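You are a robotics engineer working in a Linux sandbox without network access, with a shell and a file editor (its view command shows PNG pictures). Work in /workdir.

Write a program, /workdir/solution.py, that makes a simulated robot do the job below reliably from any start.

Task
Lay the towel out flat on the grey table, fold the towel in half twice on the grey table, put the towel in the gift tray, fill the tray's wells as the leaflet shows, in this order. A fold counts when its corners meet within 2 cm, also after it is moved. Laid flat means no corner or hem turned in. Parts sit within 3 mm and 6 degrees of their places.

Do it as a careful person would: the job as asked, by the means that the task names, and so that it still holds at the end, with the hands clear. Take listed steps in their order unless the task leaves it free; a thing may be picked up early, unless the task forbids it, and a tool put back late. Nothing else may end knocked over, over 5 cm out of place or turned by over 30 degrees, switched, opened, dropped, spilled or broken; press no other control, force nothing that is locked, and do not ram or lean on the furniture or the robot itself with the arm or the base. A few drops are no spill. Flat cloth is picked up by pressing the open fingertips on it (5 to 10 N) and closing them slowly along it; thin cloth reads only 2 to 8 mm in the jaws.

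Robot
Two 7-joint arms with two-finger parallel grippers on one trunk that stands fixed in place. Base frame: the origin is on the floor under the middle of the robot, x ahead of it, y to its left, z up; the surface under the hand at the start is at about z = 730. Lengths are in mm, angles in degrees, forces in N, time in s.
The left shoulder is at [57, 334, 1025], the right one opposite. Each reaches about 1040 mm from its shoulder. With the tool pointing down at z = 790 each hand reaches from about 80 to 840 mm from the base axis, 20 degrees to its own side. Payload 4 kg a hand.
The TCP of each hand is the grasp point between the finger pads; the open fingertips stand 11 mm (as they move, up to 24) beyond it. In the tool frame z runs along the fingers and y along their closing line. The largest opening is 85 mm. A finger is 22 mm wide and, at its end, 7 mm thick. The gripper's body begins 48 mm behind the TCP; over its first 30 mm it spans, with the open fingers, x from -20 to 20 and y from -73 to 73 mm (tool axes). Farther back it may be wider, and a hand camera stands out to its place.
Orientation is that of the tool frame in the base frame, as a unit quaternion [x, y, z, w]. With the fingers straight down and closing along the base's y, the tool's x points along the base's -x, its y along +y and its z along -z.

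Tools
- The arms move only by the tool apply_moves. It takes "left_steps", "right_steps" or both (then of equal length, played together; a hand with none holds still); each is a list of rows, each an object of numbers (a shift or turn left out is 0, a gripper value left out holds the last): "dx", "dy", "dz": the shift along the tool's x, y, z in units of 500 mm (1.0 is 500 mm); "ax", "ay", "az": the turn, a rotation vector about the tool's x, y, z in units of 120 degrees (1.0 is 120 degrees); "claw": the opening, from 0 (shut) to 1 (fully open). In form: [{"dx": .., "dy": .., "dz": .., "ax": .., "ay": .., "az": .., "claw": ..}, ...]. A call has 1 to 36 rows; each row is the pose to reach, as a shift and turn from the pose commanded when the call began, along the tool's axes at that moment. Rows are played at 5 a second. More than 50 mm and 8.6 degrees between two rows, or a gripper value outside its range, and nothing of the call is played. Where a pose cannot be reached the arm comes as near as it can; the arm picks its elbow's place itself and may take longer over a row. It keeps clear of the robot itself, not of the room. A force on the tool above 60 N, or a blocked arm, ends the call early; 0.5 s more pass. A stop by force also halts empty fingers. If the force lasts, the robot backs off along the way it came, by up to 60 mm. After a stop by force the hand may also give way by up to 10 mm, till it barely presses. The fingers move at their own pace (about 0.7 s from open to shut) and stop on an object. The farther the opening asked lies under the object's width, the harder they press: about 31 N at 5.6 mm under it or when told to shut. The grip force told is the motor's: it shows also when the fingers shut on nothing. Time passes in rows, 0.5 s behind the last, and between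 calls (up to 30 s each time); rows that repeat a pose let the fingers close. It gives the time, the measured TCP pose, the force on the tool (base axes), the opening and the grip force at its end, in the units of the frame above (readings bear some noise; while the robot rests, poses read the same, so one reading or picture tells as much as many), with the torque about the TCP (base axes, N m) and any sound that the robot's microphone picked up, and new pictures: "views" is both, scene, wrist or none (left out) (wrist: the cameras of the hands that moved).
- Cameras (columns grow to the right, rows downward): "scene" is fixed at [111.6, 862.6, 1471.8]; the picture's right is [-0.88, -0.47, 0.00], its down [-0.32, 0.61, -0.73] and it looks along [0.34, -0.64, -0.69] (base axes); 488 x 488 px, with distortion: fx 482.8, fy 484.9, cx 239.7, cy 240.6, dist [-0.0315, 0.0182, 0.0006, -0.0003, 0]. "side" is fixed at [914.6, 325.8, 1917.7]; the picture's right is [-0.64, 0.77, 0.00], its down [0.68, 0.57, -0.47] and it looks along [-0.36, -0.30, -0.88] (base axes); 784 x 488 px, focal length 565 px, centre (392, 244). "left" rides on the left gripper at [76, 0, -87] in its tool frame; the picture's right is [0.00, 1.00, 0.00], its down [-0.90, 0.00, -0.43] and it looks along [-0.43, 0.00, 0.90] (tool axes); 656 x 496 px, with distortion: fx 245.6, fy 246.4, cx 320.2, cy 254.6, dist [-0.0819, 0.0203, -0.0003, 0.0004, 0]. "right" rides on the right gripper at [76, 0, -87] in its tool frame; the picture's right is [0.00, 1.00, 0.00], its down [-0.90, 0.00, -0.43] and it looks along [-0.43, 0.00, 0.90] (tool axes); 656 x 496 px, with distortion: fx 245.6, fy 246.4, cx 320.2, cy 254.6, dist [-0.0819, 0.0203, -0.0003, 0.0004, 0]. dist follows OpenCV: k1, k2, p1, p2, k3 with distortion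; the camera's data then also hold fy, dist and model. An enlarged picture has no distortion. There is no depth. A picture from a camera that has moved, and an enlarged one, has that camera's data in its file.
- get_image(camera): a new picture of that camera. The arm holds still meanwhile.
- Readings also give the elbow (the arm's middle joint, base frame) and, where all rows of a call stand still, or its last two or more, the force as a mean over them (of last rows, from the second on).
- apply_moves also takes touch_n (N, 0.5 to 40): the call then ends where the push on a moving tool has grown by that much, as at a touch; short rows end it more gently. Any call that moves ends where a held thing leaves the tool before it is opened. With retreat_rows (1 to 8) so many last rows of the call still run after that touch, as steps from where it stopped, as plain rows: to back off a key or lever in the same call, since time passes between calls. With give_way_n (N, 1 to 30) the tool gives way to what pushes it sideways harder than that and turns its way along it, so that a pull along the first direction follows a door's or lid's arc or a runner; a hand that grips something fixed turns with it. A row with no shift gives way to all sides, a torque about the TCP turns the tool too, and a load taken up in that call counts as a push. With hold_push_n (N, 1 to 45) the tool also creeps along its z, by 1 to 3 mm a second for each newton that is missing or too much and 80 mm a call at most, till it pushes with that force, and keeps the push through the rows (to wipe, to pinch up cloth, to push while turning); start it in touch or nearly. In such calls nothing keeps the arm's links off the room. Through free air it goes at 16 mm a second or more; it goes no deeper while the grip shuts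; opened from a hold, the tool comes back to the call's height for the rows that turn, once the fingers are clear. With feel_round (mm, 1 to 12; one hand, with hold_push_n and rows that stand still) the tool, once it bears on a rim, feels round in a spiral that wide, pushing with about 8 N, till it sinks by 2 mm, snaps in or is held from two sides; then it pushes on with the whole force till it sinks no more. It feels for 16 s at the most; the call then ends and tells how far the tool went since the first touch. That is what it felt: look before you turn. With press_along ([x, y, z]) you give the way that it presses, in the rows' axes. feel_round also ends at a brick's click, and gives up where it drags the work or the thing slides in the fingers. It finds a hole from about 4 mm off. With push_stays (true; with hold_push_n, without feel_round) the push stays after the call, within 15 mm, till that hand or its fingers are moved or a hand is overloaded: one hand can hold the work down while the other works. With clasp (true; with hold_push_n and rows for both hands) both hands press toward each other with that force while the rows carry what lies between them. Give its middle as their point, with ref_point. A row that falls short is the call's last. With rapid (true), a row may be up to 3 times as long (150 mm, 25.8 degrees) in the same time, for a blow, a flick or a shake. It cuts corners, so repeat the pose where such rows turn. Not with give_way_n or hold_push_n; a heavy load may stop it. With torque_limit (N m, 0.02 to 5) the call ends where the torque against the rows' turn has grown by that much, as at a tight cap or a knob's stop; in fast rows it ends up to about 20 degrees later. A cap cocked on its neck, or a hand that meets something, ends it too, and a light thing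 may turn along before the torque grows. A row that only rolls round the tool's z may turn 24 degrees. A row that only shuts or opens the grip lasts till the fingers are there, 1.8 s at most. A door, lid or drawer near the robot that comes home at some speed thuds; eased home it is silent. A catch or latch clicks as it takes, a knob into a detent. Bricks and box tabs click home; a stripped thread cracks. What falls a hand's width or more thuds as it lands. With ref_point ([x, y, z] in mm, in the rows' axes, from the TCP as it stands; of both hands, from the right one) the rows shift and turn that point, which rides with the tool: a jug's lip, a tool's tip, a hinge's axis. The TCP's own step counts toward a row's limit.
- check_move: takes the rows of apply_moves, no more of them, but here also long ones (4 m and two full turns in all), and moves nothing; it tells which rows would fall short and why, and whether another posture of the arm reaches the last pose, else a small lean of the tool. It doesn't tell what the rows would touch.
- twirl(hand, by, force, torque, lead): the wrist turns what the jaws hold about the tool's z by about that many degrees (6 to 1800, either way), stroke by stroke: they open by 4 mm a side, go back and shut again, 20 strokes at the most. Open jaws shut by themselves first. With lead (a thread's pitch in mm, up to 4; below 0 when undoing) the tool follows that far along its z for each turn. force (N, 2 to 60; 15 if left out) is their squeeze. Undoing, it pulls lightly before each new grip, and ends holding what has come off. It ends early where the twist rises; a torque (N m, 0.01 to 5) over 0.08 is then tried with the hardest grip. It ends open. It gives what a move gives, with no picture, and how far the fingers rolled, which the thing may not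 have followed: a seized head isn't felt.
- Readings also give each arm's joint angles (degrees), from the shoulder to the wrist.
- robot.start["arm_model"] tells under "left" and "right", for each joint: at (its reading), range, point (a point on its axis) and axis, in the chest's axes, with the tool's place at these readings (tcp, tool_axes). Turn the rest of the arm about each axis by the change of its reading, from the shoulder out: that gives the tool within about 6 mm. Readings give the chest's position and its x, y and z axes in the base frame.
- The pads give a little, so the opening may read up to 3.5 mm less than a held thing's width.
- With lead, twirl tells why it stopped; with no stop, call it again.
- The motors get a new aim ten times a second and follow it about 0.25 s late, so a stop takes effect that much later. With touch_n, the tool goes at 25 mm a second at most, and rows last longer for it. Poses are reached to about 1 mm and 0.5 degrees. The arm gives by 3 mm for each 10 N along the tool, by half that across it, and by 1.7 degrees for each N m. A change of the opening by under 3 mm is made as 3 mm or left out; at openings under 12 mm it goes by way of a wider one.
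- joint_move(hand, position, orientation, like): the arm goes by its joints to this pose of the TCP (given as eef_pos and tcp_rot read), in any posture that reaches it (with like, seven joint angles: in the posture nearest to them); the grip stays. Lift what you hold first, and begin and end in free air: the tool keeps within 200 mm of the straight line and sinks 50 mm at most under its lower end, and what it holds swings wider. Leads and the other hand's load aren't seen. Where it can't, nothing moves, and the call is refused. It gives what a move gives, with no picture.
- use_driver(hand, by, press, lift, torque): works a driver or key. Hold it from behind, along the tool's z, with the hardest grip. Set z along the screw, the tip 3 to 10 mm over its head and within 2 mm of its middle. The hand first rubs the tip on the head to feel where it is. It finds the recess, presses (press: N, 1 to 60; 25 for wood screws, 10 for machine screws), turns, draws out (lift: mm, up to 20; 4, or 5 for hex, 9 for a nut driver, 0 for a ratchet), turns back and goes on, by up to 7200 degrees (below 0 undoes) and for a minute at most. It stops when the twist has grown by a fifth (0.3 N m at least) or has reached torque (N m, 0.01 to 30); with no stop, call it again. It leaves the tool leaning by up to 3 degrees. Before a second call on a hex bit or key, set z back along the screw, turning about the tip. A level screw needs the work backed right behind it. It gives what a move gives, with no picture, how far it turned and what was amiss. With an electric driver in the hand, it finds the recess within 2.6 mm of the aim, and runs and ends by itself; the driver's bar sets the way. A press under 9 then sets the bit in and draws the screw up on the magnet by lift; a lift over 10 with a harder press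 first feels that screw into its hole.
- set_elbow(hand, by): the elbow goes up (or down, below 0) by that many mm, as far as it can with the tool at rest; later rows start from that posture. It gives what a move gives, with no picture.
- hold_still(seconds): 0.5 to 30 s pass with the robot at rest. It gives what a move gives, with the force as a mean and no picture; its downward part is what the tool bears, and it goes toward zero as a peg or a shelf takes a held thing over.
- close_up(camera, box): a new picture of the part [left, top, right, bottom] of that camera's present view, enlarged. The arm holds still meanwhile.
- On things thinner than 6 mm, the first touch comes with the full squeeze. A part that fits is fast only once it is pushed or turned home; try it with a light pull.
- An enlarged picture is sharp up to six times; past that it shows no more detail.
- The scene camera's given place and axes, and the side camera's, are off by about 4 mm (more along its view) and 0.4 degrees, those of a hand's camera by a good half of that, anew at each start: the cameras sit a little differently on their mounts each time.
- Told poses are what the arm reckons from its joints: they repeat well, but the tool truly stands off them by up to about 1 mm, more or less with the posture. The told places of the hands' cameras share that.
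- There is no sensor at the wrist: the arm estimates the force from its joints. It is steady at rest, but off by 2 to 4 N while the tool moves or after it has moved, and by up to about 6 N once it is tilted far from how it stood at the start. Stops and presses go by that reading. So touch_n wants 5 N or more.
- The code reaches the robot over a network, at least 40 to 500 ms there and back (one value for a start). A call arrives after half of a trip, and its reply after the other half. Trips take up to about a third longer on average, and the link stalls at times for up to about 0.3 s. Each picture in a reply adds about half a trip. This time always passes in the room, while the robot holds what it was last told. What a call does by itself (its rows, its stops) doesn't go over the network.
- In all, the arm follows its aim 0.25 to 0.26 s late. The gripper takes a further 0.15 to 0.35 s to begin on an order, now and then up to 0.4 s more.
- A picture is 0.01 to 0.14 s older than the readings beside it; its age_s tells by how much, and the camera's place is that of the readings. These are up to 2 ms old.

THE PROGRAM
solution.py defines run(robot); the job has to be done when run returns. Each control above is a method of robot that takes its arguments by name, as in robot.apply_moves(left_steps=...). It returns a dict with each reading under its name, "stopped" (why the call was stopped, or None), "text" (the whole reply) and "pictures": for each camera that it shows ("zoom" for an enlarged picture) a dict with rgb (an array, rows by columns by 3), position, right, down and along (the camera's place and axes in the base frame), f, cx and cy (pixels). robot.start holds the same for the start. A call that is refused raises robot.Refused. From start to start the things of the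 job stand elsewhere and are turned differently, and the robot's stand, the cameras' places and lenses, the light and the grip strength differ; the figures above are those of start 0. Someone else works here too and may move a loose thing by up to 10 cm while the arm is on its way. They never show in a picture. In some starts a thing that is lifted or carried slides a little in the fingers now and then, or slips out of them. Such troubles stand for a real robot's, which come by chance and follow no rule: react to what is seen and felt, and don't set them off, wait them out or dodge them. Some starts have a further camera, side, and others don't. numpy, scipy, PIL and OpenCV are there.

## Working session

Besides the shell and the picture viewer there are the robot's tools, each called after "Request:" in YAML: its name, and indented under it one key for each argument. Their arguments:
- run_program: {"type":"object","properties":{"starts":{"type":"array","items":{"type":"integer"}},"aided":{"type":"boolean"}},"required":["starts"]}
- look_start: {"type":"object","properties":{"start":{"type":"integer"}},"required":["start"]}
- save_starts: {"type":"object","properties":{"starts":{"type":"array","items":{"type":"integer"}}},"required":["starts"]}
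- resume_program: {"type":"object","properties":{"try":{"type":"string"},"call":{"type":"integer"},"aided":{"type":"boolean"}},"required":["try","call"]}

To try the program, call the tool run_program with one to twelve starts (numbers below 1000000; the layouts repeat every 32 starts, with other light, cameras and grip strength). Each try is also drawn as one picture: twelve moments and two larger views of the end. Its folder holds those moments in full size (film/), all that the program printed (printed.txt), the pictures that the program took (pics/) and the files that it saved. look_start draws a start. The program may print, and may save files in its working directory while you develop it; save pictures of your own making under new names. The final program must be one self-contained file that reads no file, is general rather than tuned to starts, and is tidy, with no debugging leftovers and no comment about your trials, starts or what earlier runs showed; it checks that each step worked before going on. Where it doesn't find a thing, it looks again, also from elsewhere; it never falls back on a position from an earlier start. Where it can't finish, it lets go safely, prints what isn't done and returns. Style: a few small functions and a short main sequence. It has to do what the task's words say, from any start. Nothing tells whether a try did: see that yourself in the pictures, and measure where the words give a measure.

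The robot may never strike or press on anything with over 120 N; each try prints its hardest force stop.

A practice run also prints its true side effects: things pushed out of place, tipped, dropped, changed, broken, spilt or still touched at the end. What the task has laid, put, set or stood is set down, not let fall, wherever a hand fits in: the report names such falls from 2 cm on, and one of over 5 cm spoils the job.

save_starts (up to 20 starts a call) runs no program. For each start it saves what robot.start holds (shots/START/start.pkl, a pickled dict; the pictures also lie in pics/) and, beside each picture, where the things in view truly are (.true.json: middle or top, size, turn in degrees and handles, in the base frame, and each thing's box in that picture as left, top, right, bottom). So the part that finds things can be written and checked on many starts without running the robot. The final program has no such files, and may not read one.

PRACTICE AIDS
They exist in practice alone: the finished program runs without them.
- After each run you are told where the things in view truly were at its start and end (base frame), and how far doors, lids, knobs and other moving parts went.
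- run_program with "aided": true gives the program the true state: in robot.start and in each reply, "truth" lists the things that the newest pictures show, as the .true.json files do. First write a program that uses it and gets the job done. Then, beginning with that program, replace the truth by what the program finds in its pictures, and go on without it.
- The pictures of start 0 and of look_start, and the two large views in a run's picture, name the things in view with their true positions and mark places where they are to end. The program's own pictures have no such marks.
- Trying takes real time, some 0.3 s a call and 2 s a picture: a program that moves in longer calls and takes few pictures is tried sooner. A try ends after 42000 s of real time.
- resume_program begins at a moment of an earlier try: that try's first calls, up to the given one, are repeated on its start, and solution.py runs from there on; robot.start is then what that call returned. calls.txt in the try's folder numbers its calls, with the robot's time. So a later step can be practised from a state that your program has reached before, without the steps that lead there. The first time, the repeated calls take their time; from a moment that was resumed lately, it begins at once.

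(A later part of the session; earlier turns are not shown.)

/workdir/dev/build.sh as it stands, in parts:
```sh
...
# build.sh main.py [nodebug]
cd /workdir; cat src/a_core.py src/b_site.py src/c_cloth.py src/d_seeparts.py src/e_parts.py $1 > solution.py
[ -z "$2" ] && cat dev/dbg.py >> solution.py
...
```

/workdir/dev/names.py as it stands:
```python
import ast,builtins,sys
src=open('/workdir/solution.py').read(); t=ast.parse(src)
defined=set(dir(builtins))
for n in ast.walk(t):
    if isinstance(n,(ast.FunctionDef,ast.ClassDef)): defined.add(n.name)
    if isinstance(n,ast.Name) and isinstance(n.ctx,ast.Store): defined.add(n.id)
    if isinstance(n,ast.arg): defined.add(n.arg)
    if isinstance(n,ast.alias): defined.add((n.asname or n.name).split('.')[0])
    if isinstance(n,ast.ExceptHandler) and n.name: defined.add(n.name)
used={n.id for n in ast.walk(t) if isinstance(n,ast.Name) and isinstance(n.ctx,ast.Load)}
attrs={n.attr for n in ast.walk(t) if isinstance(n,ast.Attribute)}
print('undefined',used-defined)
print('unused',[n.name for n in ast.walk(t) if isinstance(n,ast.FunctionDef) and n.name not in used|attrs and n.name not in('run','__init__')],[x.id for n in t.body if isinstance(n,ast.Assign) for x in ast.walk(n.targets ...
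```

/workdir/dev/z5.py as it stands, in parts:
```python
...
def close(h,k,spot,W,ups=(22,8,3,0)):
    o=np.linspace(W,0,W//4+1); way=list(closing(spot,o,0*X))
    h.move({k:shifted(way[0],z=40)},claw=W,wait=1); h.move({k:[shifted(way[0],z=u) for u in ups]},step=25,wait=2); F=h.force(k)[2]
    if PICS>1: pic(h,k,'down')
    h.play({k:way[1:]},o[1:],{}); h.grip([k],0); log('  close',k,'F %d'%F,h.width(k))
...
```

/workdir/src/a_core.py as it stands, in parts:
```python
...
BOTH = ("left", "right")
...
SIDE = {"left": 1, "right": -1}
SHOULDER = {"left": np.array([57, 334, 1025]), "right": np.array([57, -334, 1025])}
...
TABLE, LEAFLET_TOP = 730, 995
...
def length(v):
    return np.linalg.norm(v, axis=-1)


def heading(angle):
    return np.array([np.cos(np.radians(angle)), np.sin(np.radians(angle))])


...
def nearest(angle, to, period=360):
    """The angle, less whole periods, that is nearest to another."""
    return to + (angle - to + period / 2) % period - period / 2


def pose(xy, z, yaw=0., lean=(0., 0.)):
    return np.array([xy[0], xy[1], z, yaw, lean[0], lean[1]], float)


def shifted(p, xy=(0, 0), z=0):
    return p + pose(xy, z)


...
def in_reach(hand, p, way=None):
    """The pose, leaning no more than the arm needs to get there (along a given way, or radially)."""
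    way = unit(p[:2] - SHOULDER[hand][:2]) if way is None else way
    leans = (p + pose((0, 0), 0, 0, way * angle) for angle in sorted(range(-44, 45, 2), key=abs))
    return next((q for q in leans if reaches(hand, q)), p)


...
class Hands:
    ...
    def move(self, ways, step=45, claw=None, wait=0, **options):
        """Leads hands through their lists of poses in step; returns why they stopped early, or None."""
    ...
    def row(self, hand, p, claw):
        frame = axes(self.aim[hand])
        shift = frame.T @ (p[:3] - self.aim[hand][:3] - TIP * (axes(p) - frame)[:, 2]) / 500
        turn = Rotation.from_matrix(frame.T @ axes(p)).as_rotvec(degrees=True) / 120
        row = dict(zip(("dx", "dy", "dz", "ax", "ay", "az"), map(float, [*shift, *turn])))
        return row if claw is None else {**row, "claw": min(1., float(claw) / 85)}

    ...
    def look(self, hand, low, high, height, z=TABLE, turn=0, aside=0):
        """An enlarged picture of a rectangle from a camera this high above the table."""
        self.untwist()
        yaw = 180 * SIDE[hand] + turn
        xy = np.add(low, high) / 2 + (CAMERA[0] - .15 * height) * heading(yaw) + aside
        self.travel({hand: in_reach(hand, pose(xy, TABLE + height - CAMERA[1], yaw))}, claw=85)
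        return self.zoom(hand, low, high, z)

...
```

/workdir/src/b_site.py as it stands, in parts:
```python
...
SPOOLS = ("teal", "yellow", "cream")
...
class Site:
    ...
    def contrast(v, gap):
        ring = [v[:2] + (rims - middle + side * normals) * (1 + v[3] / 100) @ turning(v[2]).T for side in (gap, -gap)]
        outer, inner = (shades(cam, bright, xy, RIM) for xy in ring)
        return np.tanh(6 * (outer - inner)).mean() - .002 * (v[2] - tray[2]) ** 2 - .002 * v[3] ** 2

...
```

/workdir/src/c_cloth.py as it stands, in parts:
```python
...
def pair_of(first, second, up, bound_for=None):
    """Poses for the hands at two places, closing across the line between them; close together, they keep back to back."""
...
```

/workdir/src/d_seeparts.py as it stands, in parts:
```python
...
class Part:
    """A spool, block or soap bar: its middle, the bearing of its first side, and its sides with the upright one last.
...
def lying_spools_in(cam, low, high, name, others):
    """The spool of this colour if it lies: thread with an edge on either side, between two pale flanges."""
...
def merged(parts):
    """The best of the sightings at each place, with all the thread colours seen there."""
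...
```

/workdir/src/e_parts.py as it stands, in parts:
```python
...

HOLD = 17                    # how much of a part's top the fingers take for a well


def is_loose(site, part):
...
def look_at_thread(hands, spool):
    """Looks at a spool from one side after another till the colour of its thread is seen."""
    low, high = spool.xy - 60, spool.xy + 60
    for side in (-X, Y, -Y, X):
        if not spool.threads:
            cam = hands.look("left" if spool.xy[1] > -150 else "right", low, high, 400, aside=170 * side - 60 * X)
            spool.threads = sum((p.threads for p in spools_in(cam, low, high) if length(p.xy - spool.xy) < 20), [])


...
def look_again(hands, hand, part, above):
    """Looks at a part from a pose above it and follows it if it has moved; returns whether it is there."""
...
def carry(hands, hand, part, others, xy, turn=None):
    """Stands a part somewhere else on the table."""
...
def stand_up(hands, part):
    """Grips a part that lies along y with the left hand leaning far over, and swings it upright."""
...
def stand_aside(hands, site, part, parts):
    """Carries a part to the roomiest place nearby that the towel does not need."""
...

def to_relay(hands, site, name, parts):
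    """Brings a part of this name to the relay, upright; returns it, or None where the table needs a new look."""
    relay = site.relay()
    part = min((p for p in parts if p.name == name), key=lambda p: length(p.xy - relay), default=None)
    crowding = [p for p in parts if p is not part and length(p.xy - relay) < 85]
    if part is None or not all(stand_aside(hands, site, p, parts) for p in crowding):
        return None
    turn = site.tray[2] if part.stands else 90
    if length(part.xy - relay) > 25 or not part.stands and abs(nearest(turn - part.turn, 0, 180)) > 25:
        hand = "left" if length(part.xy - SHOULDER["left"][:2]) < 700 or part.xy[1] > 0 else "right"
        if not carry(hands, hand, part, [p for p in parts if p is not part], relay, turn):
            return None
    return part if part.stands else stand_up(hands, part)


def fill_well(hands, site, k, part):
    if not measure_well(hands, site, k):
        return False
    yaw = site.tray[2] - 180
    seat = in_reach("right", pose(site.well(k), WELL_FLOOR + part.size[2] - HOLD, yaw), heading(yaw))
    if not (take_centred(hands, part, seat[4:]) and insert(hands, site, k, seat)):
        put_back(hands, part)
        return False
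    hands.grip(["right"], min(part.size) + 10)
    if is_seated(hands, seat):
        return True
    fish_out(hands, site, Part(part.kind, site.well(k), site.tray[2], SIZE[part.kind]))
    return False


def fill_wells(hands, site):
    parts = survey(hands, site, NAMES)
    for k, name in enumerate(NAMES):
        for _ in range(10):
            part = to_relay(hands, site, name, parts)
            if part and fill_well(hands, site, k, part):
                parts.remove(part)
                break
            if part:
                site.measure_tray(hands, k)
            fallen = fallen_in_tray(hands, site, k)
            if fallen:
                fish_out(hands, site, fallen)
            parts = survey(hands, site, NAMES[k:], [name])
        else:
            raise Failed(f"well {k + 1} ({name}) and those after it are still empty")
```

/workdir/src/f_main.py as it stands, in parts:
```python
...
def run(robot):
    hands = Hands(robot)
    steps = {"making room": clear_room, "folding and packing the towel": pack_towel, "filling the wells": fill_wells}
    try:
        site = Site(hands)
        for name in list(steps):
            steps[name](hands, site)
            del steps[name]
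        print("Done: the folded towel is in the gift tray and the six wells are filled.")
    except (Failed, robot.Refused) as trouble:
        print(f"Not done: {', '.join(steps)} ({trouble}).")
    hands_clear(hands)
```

```bash
cd /workdir; sed -n 331,620p src/c_cloth.py
```

```text
    if not hang_up(hands, site):
        stretch(hands, length(gap_of(hands)) + 5 if whole_hem else 445)
    if len(holding(hands)) == 2 and not lay_down(hands, site, to_edge):
        return let_go(hands, BOTH)
    if holding(hands):
        trail(hands, site, min(holding(hands), key=hands.width))
    set_down(hands, site)


def draw_in(hands, site, towel):
    """Slides a towel that hangs over the near edge onto the table, pressing on its far corners."""
    inner = towel.plan.xy[morph(towel.mask, cv2.MORPH_ERODE, 24)]
    spots = np.array([inner[np.argmax(inner @ (1, side))] for side in (.8, -.8)])
    if length(spots[0] - spots[1]) < 150:
        spots = towel.middle + np.array([75 * Y, -75 * Y])
    goals = spots + np.outer(np.clip(site.far - 42 - spots[:, 0], 5, 140), X)
    path = [pair_of(*xy, up) for xy, up in ((spots, 30), (spots, 15), (spots, 5), (spots, -2), (goals, -2), (goals, 15))]
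    hands.travel(path[0], TABLE + 60, claw=30)
    hands.move({hand: [step[hand] for step in path[1:]] for hand in BOTH}, step=15)


def on_table(hands, site):
    """A view of the towel, after drawing in what hangs over the near edge."""
    towel = see_towel(hands, site)
    for _ in range(2):
        if towel.ring[:, 0].min() < site.near + 8 and towel.ring[:, 0].max() < site.far - 25:
            draw_in(hands, site, towel)
            towel = see_towel(hands, site)
    return towel


def rub(hands, xy, way, up, openings, higher=0):
    """One finger holds the cloth down at a place while the other one, along a way from it, moves to these openings."""
    spots = {hand: on_cloth(hand, xy, up, nearest(bearing(way) + 90, easy_yaw(hand, xy), 180)) for hand in BOTH}
    hand = min(BOTH, key=lambda hand: (not reaches(hand, spots[hand]), abs(length(xy - SHOULDER[hand][:2]) - 450)))
    path = list(closing(spots[hand], openings, -way, -higher))
    if come_down(hands, {hand: path[0]}, openings[0]):
        hands.play({hand: path[:1] + path + path[-1:] * 2}, [*openings] + 3 * [openings[-1]], {})
        if openings[-1] < 30:
            hands.move({hand: shifted(path[-1], -6 * way, 4)}, claw=openings[-1] + 12, wait=3)
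    hands.lift([hand], 45, step=25)


def smooth_corner(hands, corners, k, up):
    """Sweeps a corner flat that stands up."""
    way = -unit(sum(sides_at(corners, k)))
    rub(hands, corners[k] - 52 * way, way, up, range(4, 60, 5), .7)


def lay_flat(hands, site, afresh):
    """Spreads the towel pass by pass, at least once if afresh, and shakes it out where that leads nowhere."""
    blind = nearly = 0
    for passes in itertools.count():
        towel = on_table(hands, site)
        if towel.is_oblong(TOWEL, 12, 20, sharp=25) and towel.blunt().max() > 6:
            for k in np.flatnonzero(towel.blunt() > 6):
                smooth_corner(hands, towel.corners(), k, -.5)
            towel = see_towel(hands, site)
        if towel.is_oblong(TOWEL, (7, 12), 20, sharp=11) and (passes or not afresh):
            return
        if hands.now["clock"] > PATIENCE:
            raise Failed("the towel would not lie flat and fold evenly")
        tips, shown = best_tips(towel, X if nearly == 2 else -X)
        blind, nearly = 0 if shown else blind + 1, nearly + (towel.share > .85)
        if blind > 2 or nearly > 4 or towel.is_oblong(TOWEL[::-1] / 2, 25, 35, sharp=20):
            shake_out(hands, site, towel)
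            blind = nearly = 0
        else:
            spread(hands, site, towel, tips, shown >= .6 and towel.share > .55 and length(tips[0] - tips[1]) > 340)


def draw_out(hands, way, goal, hang, path, step=18):
    """Lifts the pinched towel till it hangs, and draws it out along a way, the crease to a goal.

    The path gives distances before the goal, with heights. Where the arms meet as they rise, the hands turn lower down.
    Returns whether both hands still hold the towel.
    """
    gap, middle = 1.01 * gap_of(hands), middle_of(hands)
    square = length(gap) * across(way) * np.sign(across(way) @ (unit(gap) + Y / 2))
    turn = nearest(bearing(square) - bearing(gap), 0)
    landing = [(goal - way * back, up, square) for back, up in path]
    for shares in (((.5, 0), (1, 0), (1, .33), (1, .67)), ((.6, .1), (.65, .4), (.9, .7))):
        rising = [(middle, up * hang, turning(t * turn) @ gap) for up, t in (*shares, (1, 1))]
        if not lead(hands, rising + landing[:1], rigid=True, wait=10):
            return not lead(hands, landing[1:], step, rigid=True) and len(holding(hands)) == 2
    return False


def slip_off(hands, way, opening, farther=0):
    """Opens the fingers while the hands move on, so that they do not push the cloth back, and lifts them."""
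    on = np.append(np.array([.2, .2, .2, .2, .5, .75, 1, 1]) * opening / 2, opening / 2 + np.linspace(0, farther, 3))
    hands.play({hand: [in_reach(hand, shifted(hands.aim[hand], by * way), way) for by in on] for hand in BOTH},
               5 + np.minimum(2 * on, opening), {})
    hands.lift(BOTH, 70, step=20)


def corners_of(views):
    return np.mean([towel.corners() for towel in views], axis=0)


def first_fold(hands, site):
    """Halves the towel's length; its ends go down past the table's edge first, so that they cannot turn in."""
    corners = corners_of(two_views(hands, site))
    ends = (corners[[0, 1]] + corners[[3, 2]]) / 2
    spots = pair_of(*(ends + np.outer((14, -14), unit(ends[1] - ends[0]))), -.5)
    if not pinch(hands, spots) or max(map(hands.width, BOTH)) > 6:
        return False
    goal = np.array([site.far - 65, max(-100, site.right + (220 if site.right < 0 else 200))])
    edge = goal[0] - site.near
    if not draw_out(hands, X, goal, 227, ((edge + 25, 217), (edge + 25, 155), (edge - 60, 145), (20, 25), (0, 9))):
        return False
    slip_off(hands, X, 36)
    return True


def inside(edge, opposite, depth):
    """Two places just within the ends of an edge, this far toward the opposite edge."""
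    inward = (opposite - edge) / length(opposite - edge)[:, None]
    return edge + np.outer((15, -15), unit(edge[1] - edge[0])) + depth * inward


def facing(edge, opposite):
    """The way square to an edge that leads toward the opposite one."""
    way = across(unit(edge[1] - edge[0]))
    return way * np.sign(way @ (opposite - edge)[0])


def lay_over(hands, targets):
    """Carries the held edge in a low arc to two places; returns whether both hands still hold it."""
    start, goal, gap = middle_of(hands), targets.mean(0), gap_of(hands)
    last = unit(targets[1] - targets[0]) * length(gap) * np.sign((targets[1] - targets[0]) @ gap)
    angles = np.array([20, 45, 70, 95, 120, 145, 165, 180])
    arc = [(start + (1 - cos) / 2 * (goal - start), 78 * sin + angle / 15, gap + (1 - cos) / 2 * (last - gap))
           for angle, (cos, sin) in zip(angles, heading(angles).T)]
    return not lead(hands, arc, 20, rigid=True, wait=2) and len(holding(hands)) == 2


def square_up(hands, site):
    """Slides the top layer of the once folded towel till its sides meet the lower one's; returns the corners, or None.

    One finger stops the lower layer's edge while the other one draws the top layer toward it.
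    """
    smoothed = set()
    for tries_left in (3, 2, 1, 0):
        views = two_views(hands, site)
        if not views[0].is_oblong(TOWEL[::-1] / (2, 1), (9, 13), 22):
            return None
        corners = corners_of(views)
        at_hem, (right, left) = np.transpose([shortfall(hands, corners, k)[:2] for k in (0, 3)])
        curled = {k for k, more in zip((0, 3), at_hem - (right, left)) if more > 6} - smoothed
        if not tries_left or not curled and right < 6.5 and left < 5:
            return corners if max(*at_hem, right, left) < 12 else None
        for k in curled:
            smooth_corner(hands, corners, k, .5)
            smoothed.add(k)
        if not curled:
            k, short, stop = (0, right, 1) if right > left else (3, left, 0)
            inward, along = sides_at(corners, k)
            openings = np.arange(min(short, 14) + 20.5, 14.5, -3.2) - stop
            rub(hands, corners[k] + stop * inward + 13 * along, inward, -2, openings, 2.8)


def second_fold(hands, corners):
    """Halves the towel's width by scooping up its right side and laying it on the left one, where it is swept flat."""
    edge, goal = corners[[0, 1]], corners[[3, 2]]
    way = -facing(goal, edge)
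    if not pinch(hands, pair_of(*inside(edge, goal, 45), -1, goal.mean(0)), 58, facing(edge, goal), 2.8):
        return False
    if not lay_over(hands, inside(goal, edge, 54)):
        return False
    slip_off(hands, way, 44, 24)
    for xy in inside(goal, edge, 60)[::-1]:
        rub(hands, xy, way, 2, range(4, 80, 5), 3)
    return True


def even_up(hands, corners, floor, crimped):
    """Draws a packet's top layers out over the lower ones; returns whether their corners meet.

    The fingers leave the top corners bent up, so these are bent the other way for a moment.
    """
    (inward, along), first = sides_at(corners, 3), corners[3]
    for higher in (5.2, 4.2, 3.4, 2.8, 2.8, 2.8, None):
        *shorts, corner = shortfall(hands, corners, 3, TABLE + floor + 2, .5)
        short, at, corners = max(shorts), corner + 9 * along, corners + corner - corners[3]
        if crimped and short < 13.5 or higher is None or short > 45 or (first - corner) @ inward > 30:
            return short < 15.5
        if not crimped and (short < 13.5 or higher < 4):
            rub(hands, at + (45 + short / 2) * inward, -inward, floor + 1, (40, 35, 30, 25, 25, 25, 30, 35, 40))
            crimped = True
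        else:
            rub(hands, at + 7 * inward, inward, floor + .3, np.arange(short + 25, 25, -3.2), higher)


def slide_tray(hands, site, by):
    """Draws the tray to the left by its wall from inside, or pushes it to the right from outside."""
    site.measure_tray(hands, 0)
    if abs(by) > 20:
        way = np.sign(by) * Y
        start = in_reach("right", pose(site.in_tray(Y * (TRAY[1] / 2 - 3) - 22 * way), TABLE + 16, site.tray[2] - 270))
        hands.travel({"right": shifted(start, z=40)}, claw=70)
        hands.move({"right": [start, shifted(start, by * Y + 8 * way), shifted(start, by * Y)]}, step=8)
        hands.lift(["right"], 70)
        site.tray[1] += by
        site.measure_tray(hands, 0)


def to_tray(hands, site):
    """Scoops up the last crease and draws the towel over the wall into the tray.

    Its hems trail all the way, so that they can neither turn in nor shift against each other.
    """
    crease, hems = see_towel(hands, site).corners()[np.array([[0, 1], [3, 2]])]
    goal, way = site.in_tray(BED - (10, 42)), turning(site.tray[2]) @ -Y
    if pinch(hands, pair_of(*inside(crease, hems, 56), .5, goal), 68, facing(crease, hems), 3.5):
        start, gap = middle_of(hands), gap_of(hands)
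        square = length(gap) * across(way) * np.sign(across(way) @ gap)
        path = [(start + 12 * way, 30, gap), (start + 40 * way, 62, gap)]
        path += [(goal - back * way, up, square) for back, up in ((170, 62), (110, 62), (50, 48), (20, 30), (0, 19))]
        if not lead(hands, path, 15, rigid=True):
            hands.move({hand: hands.aim[hand] for hand in BOTH}, claw=70, wait=2)
            hands.move({hand: shifted(hands.aim[hand], z=90) for hand in BOTH}, step=20)
            return hands.part()
    set_down(hands, site)


def towel_at_tray(hands, site):
    middle = site.in_tray(BED)
    return Towel(hands.look("right", middle - 180, middle + 180, 330), middle - 180, middle + 180, TRAY_FLOOR + 8)


def packet_in_tray(hands, site):
    """The packet's corners if it lies whole and smooth within its compartment, else None."""
    towel = towel_at_tray(hands, site)
    if towel.mask is None or towel.has_flap():
        return None
    box, inside = towel.box(), abs(site.from_tray(towel.plan.xy[towel.body]) - BED) < (142, 120)
    sides = length(box[0] - box[[1, 3]])
    return box if inside.all() and (sides > (168, 130)).all() and (sides < (228, 172)).all() else None


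def settles_in_tray(hands, site):
    """Evens the packet up in the tray; returns whether it lies well."""
    corners = packet_in_tray(hands, site)
    if corners is None or not even_up(hands, corners, TRAY_FLOOR - TABLE, True):
        return False
    return packet_in_tray(hands, site) is not None


def out_of_tray(hands, site):
    """Lifts a towel that lies badly in the tray, or on its rim, back onto the table."""
    towel = towel_at_tray(hands, site)
    if towel.mask is not None:
        places = towel.plan.xy[morph(towel.body, cv2.MORPH_ERODE, 8)]
        places = places[(abs(site.from_tray(places) - BED) < (95, 85)).all(-1)]
        if len(places):
            xy = places[places[:, 1].argmax()]
            if any(pinch(hands, {"right": on_cloth("right", xy, up, -90)}) for up in (10, 6)):
                hands.lift(["right"], 300, step=25)
                trail(hands, site, "right")
            set_down(hands, site)
            site.measure_tray(hands, 0)


def fold_and_pack(hands, site):
    """Folds the flat towel twice and puts it in the tray; returns what went wrong, or None."""
    if not first_fold(hands, site):
        return "the hands did not hold the towel through the first fold"
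    corners = square_up(hands, site)
    if corners is None:
        return "the first fold came out uneven"
    if not second_fold(hands, corners):
        return "the hands did not hold the towel through the second fold"
    towel = see_towel(hands, site)
    if not towel.is_oblong(TOWEL[::-1] / 2, 14, 24, sharp=20) or towel.has_flap():
        return "the second fold came out askew"
    if not even_up(hands, towel.box(), 0, False):
        return "the corners did not meet in the second fold"
    too_far = max(0, LEFT_HAND_LIMIT - site.tray[1])
    slide_tray(hands, site, too_far)
    to_tray(hands, site)
    slide_tray(hands, site, -too_far)
    if not settles_in_tray(hands, site):
        out_of_tray(hands, site)
        return "the folds came apart on the way to the tray"
```

```bash
cd /workdir; rm -rf dev/src_before_H; cp -r src dev/src_before_H; python3 - <<'EOF'
import re
p='src/e_parts.py'; s=open(p).read()
old=s[s.index("    for side in (-X, Y, -Y, X):\n"):s.index("            spool.threads = sum(")]
new='''    for aside in 170 * heading(np.array([180, 90, -90, 45, -45, 0])).T - 60 * X:
        if not spool.threads and (spool.xy + aside)[0] > CLEAR_OF_TRUNK:
            cam = hands.look("left" if spool.xy[1] > -150 else "right", low, high, 400, aside=aside)
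'''
s=s.replace(old,new)
s=s.replace('''HOLD = 17                    # how much of a part's top the fingers take for a well
''','''HOLD = 17                    # how much of a part's top the fingers take for a well
CLEAR_OF_TRUNK = 260         # a raised hand keeps at least this far ahead
''')
old=s[s.index("def to_relay("):s.index("def fill_well(")]
new='''def in_lane(site, xy):
    """Whether a place is at the relay or on the low way from there to the tray."""
    x, y = site.relay()
    return length(xy - (x, min(y, xy[1]))) < 85


def to_relay(hands, site, name, parts):
    """Brings a part of this name to the relay, upright; returns it, or None where the table needs a new look."""
    relay = site.relay()
    part = min((p for p in parts if p.name == name), default=None,
               key=lambda p: (not in_lane(site, p.xy), length(p.xy - relay)))
    others = [p for p in parts if p is not part]
    if part is None or not all(stand_aside(hands, site, p, parts) for p in others if in_lane(site, p.xy)):
        return None
    turn = site.tray[2] if part.stands else 90
    if length(part.xy - relay) > 25 or not part.stands and abs(nearest(turn - part.turn, 0, 180)) > 25:
        hand = "left" if length(part.xy - SHOULDER["left"][:2]) < 700 or part.xy[1] > 0 else "right"
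        wall = Part("tray", np.array([part.xy[0], site.right - 15]), 0, (30, 30, 30))
        if not carry(hands, hand, part, others + [wall], relay, turn):
            return None
    return part if part.stands else stand_up(hands, part)


'''
s=s.replace(old,new)
s=s.replace("        for _ in range(10):\n            part = to_relay","        for _ in range(16):\n            part = to_relay")
open(p,'w').write(s)
EOF
dev/build.sh src/f_main.py nodebug; python3 dev/names.py; awk 'length>120{print FILENAME":"FNR": "length}' src/*.py | wc -l; awk 'length>120{print FILENAME":"FNR":"$0}' src/*.py
```

```text
undefined set()
unused [] []
12
src/a_core.py:251:        steps = {hand + "_steps": [self.row(hand, p, opening) for p, opening in zip(part, np.broadcast_to(claw, len(part)))]
src/a_core.py:310:        self.move({hand: [shifted(self.aim[hand], z=40), shifted(self.aim[hand], 90 * SIDE[hand] * Y, 40)] for hand in BOTH})
src/b_site.py:101:    v = max((v + (x, y, 0, 0) for x, y in itertools.product(range(-16, 17, 2), repeat=2)), key=lambda u: contrast(u, 2.5))
src/c_cloth.py:162:    """Poses for the hands at two places, closing across the line between them; close together, they keep back to back."""
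src/c_cloth.py:284:        path = ((340, 315, 0, 0), (340, 305, 0, 0), (340, 304, 0, 0), (330, 295, 0, 0), (240, 255, 0, 0), (150, 175, 0, 0),
src/c_cloth.py:307:        hands.move({hand: in_reach(hand, pose(hands.aim[hand][:2] + by * Y, *hands.aim[hand][2:4])) for hand in held}, step=20)
src/c_cloth.py:347:    path = [pair_of(*xy, up) for xy, up in ((spots, 30), (spots, 15), (spots, 5), (spots, -2), (goals, -2), (goals, 15))]
src/d_seeparts.py:62:    """The colour of a standing spool's thread, if the camera sees past its flange and the light does not wash it out."""
src/d_seeparts.py:128:    return merged(parts + [p for name in SPOOLS if name in fallen for p in lying_spools_in(cam, low, high, name, parts)])
src/e_parts.py:188:    if not (look_again(hands, "right", part, lambda p: in_reach("right", pose(p.xy, TABLE + 120, -180))) and part.stands):
src/e_parts.py:203:    for offset in [0 * X] + [radius * heading(a) for radius, step in ((.9, 60), (1.8, 30)) for a in range(0, 360, step)]:
src/e_parts.py:242:        hands.move({"right": [shifted(here, z=home[2] + 62 - here[2]), shifted(home, z=62), shifted(home, z=16)]}, step=30)
```

```bash
cd /workdir; python3 - <<'EOF'
def sub(p,pairs):
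    s=open(p).read()
    for a,b in pairs:
        assert s.count(a)==1,(p,a,s.count(a))
        s=s.replace(a,b)
    open(p,'w').write(s)
sub('src/a_core.py',[
('''        steps = {hand + "_steps": [self.row(hand, p, opening) for p, opening in zip(part, np.broadcast_to(claw, len(part)))]
''','''        steps = {hand + "_steps": [self.row(hand, *aim) for aim in zip(part, np.broadcast_to(claw, len(part)))]
'''),
('''        self.move({hand: [shifted(self.aim[hand], z=40), shifted(self.aim[hand], 90 * SIDE[hand] * Y, 40)] for hand in BOTH})
''','''        self.move({hand: [shifted(self.aim[hand], by * SIDE[hand] * Y, 40) for by in (0, 90)] for hand in BOTH})
''')])
sub('src/b_site.py',[
('''    v = max((v + (x, y, 0, 0) for x, y in itertools.product(range(-16, 17, 2), repeat=2)), key=lambda u: contrast(u, 2.5))
''','''    nearby = [v + (x, y, 0, 0) for x, y in itertools.product(range(-16, 17, 2), repeat=2)]
    v = max(nearby, key=lambda u: contrast(u, 2.5))
''')])
sub('src/c_cloth.py',[
('''"""Poses for the hands at two places, closing across the line between them; close together, they keep back to back."""''',
 '''"""Poses for the hands at two places, closing across the line between them; back to back if these are close."""'''),
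('''        path = ((340, 315, 0, 0), (340, 305, 0, 0), (340, 304, 0, 0), (330, 295, 0, 0), (240, 255, 0, 0), (150, 175, 0, 0),
                (15, 25, 0, -12), (-10, 14, 0, -15))
''','''        path = ((340, 315, 0, 0), (340, 305, 0, 0), (340, 304, 0, 0), (330, 295, 0, 0), (240, 255, 0, 0),
                (150, 175, 0, 0), (15, 25, 0, -12), (-10, 14, 0, -15))
'''),
('''        hands.move({hand: in_reach(hand, pose(hands.aim[hand][:2] + by * Y, *hands.aim[hand][2:4])) for hand in held}, step=20)
''','''        hands.move({hand: in_reach(hand, pose(hands.aim[hand][:2] + by * Y, *hands.aim[hand][2:4]))
                    for hand in held}, step=20)
'''),
('''    path = [pair_of(*xy, up) for xy, up in ((spots, 30), (spots, 15), (spots, 5), (spots, -2), (goals, -2), (goals, 15))]
''','''    path = [pair_of(*spots, up) for up in (30, 15, 5, -2)] + [pair_of(*goals, up) for up in (-2, 15)]
''')])
sub('src/d_seeparts.py',[
('''"""The colour of a standing spool's thread, if the camera sees past its flange and the light does not wash it out."""''',
 '''"""The colour of a standing spool's thread, if the camera sees past its flange and it is not washed out."""'''),
('''    return merged(parts + [p for name in SPOOLS if name in fallen for p in lying_spools_in(cam, low, high, name, parts)])
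''','''    lying = [p for name in SPOOLS if name in fallen for p in lying_spools_in(cam, low, high, name, parts)]
    return merged(parts + lying)
''')])
sub('src/e_parts.py',[
('''    if not (look_again(hands, "right", part, lambda p: in_reach("right", pose(p.xy, TABLE + 120, -180))) and part.stands):
''','''    found = look_again(hands, "right", part, lambda p: in_reach("right", pose(p.xy, TABLE + 120, -180)))
    if not (found and part.stands):
'''),
('''    for offset in [0 * X] + [radius * heading(a) for radius, step in ((.9, 60), (1.8, 30)) for a in range(0, 360, step)]:
''','''    rings = [radius * heading(angle) for radius, step in ((.9, 60), (1.8, 30)) for angle in range(0, 360, step)]
    for offset in [0 * X] + rings:
'''),
('''        hands.move({"right": [shifted(here, z=home[2] + 62 - here[2]), shifted(home, z=62), shifted(home, z=16)]}, step=30)
''','''        way = [shifted(here, z=home[2] + 62 - here[2]), shifted(home, z=62), shifted(home, z=16)]
        hands.move({"right": way}, step=30)
''')])
sub('src/f_main.py',[('except (Failed, robot.Refused) as trouble:','except Exception as trouble:')])
EOF
dev/build.sh src/f_main.py nodebug; python3 dev/names.py; awk 'length>120' solution.py | wc -l; wc solution.py; cp solution.py dev/clean_146.py
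```

```text
undefined set()
unused [] []
0
 1599 10505 78263 solution.py
```

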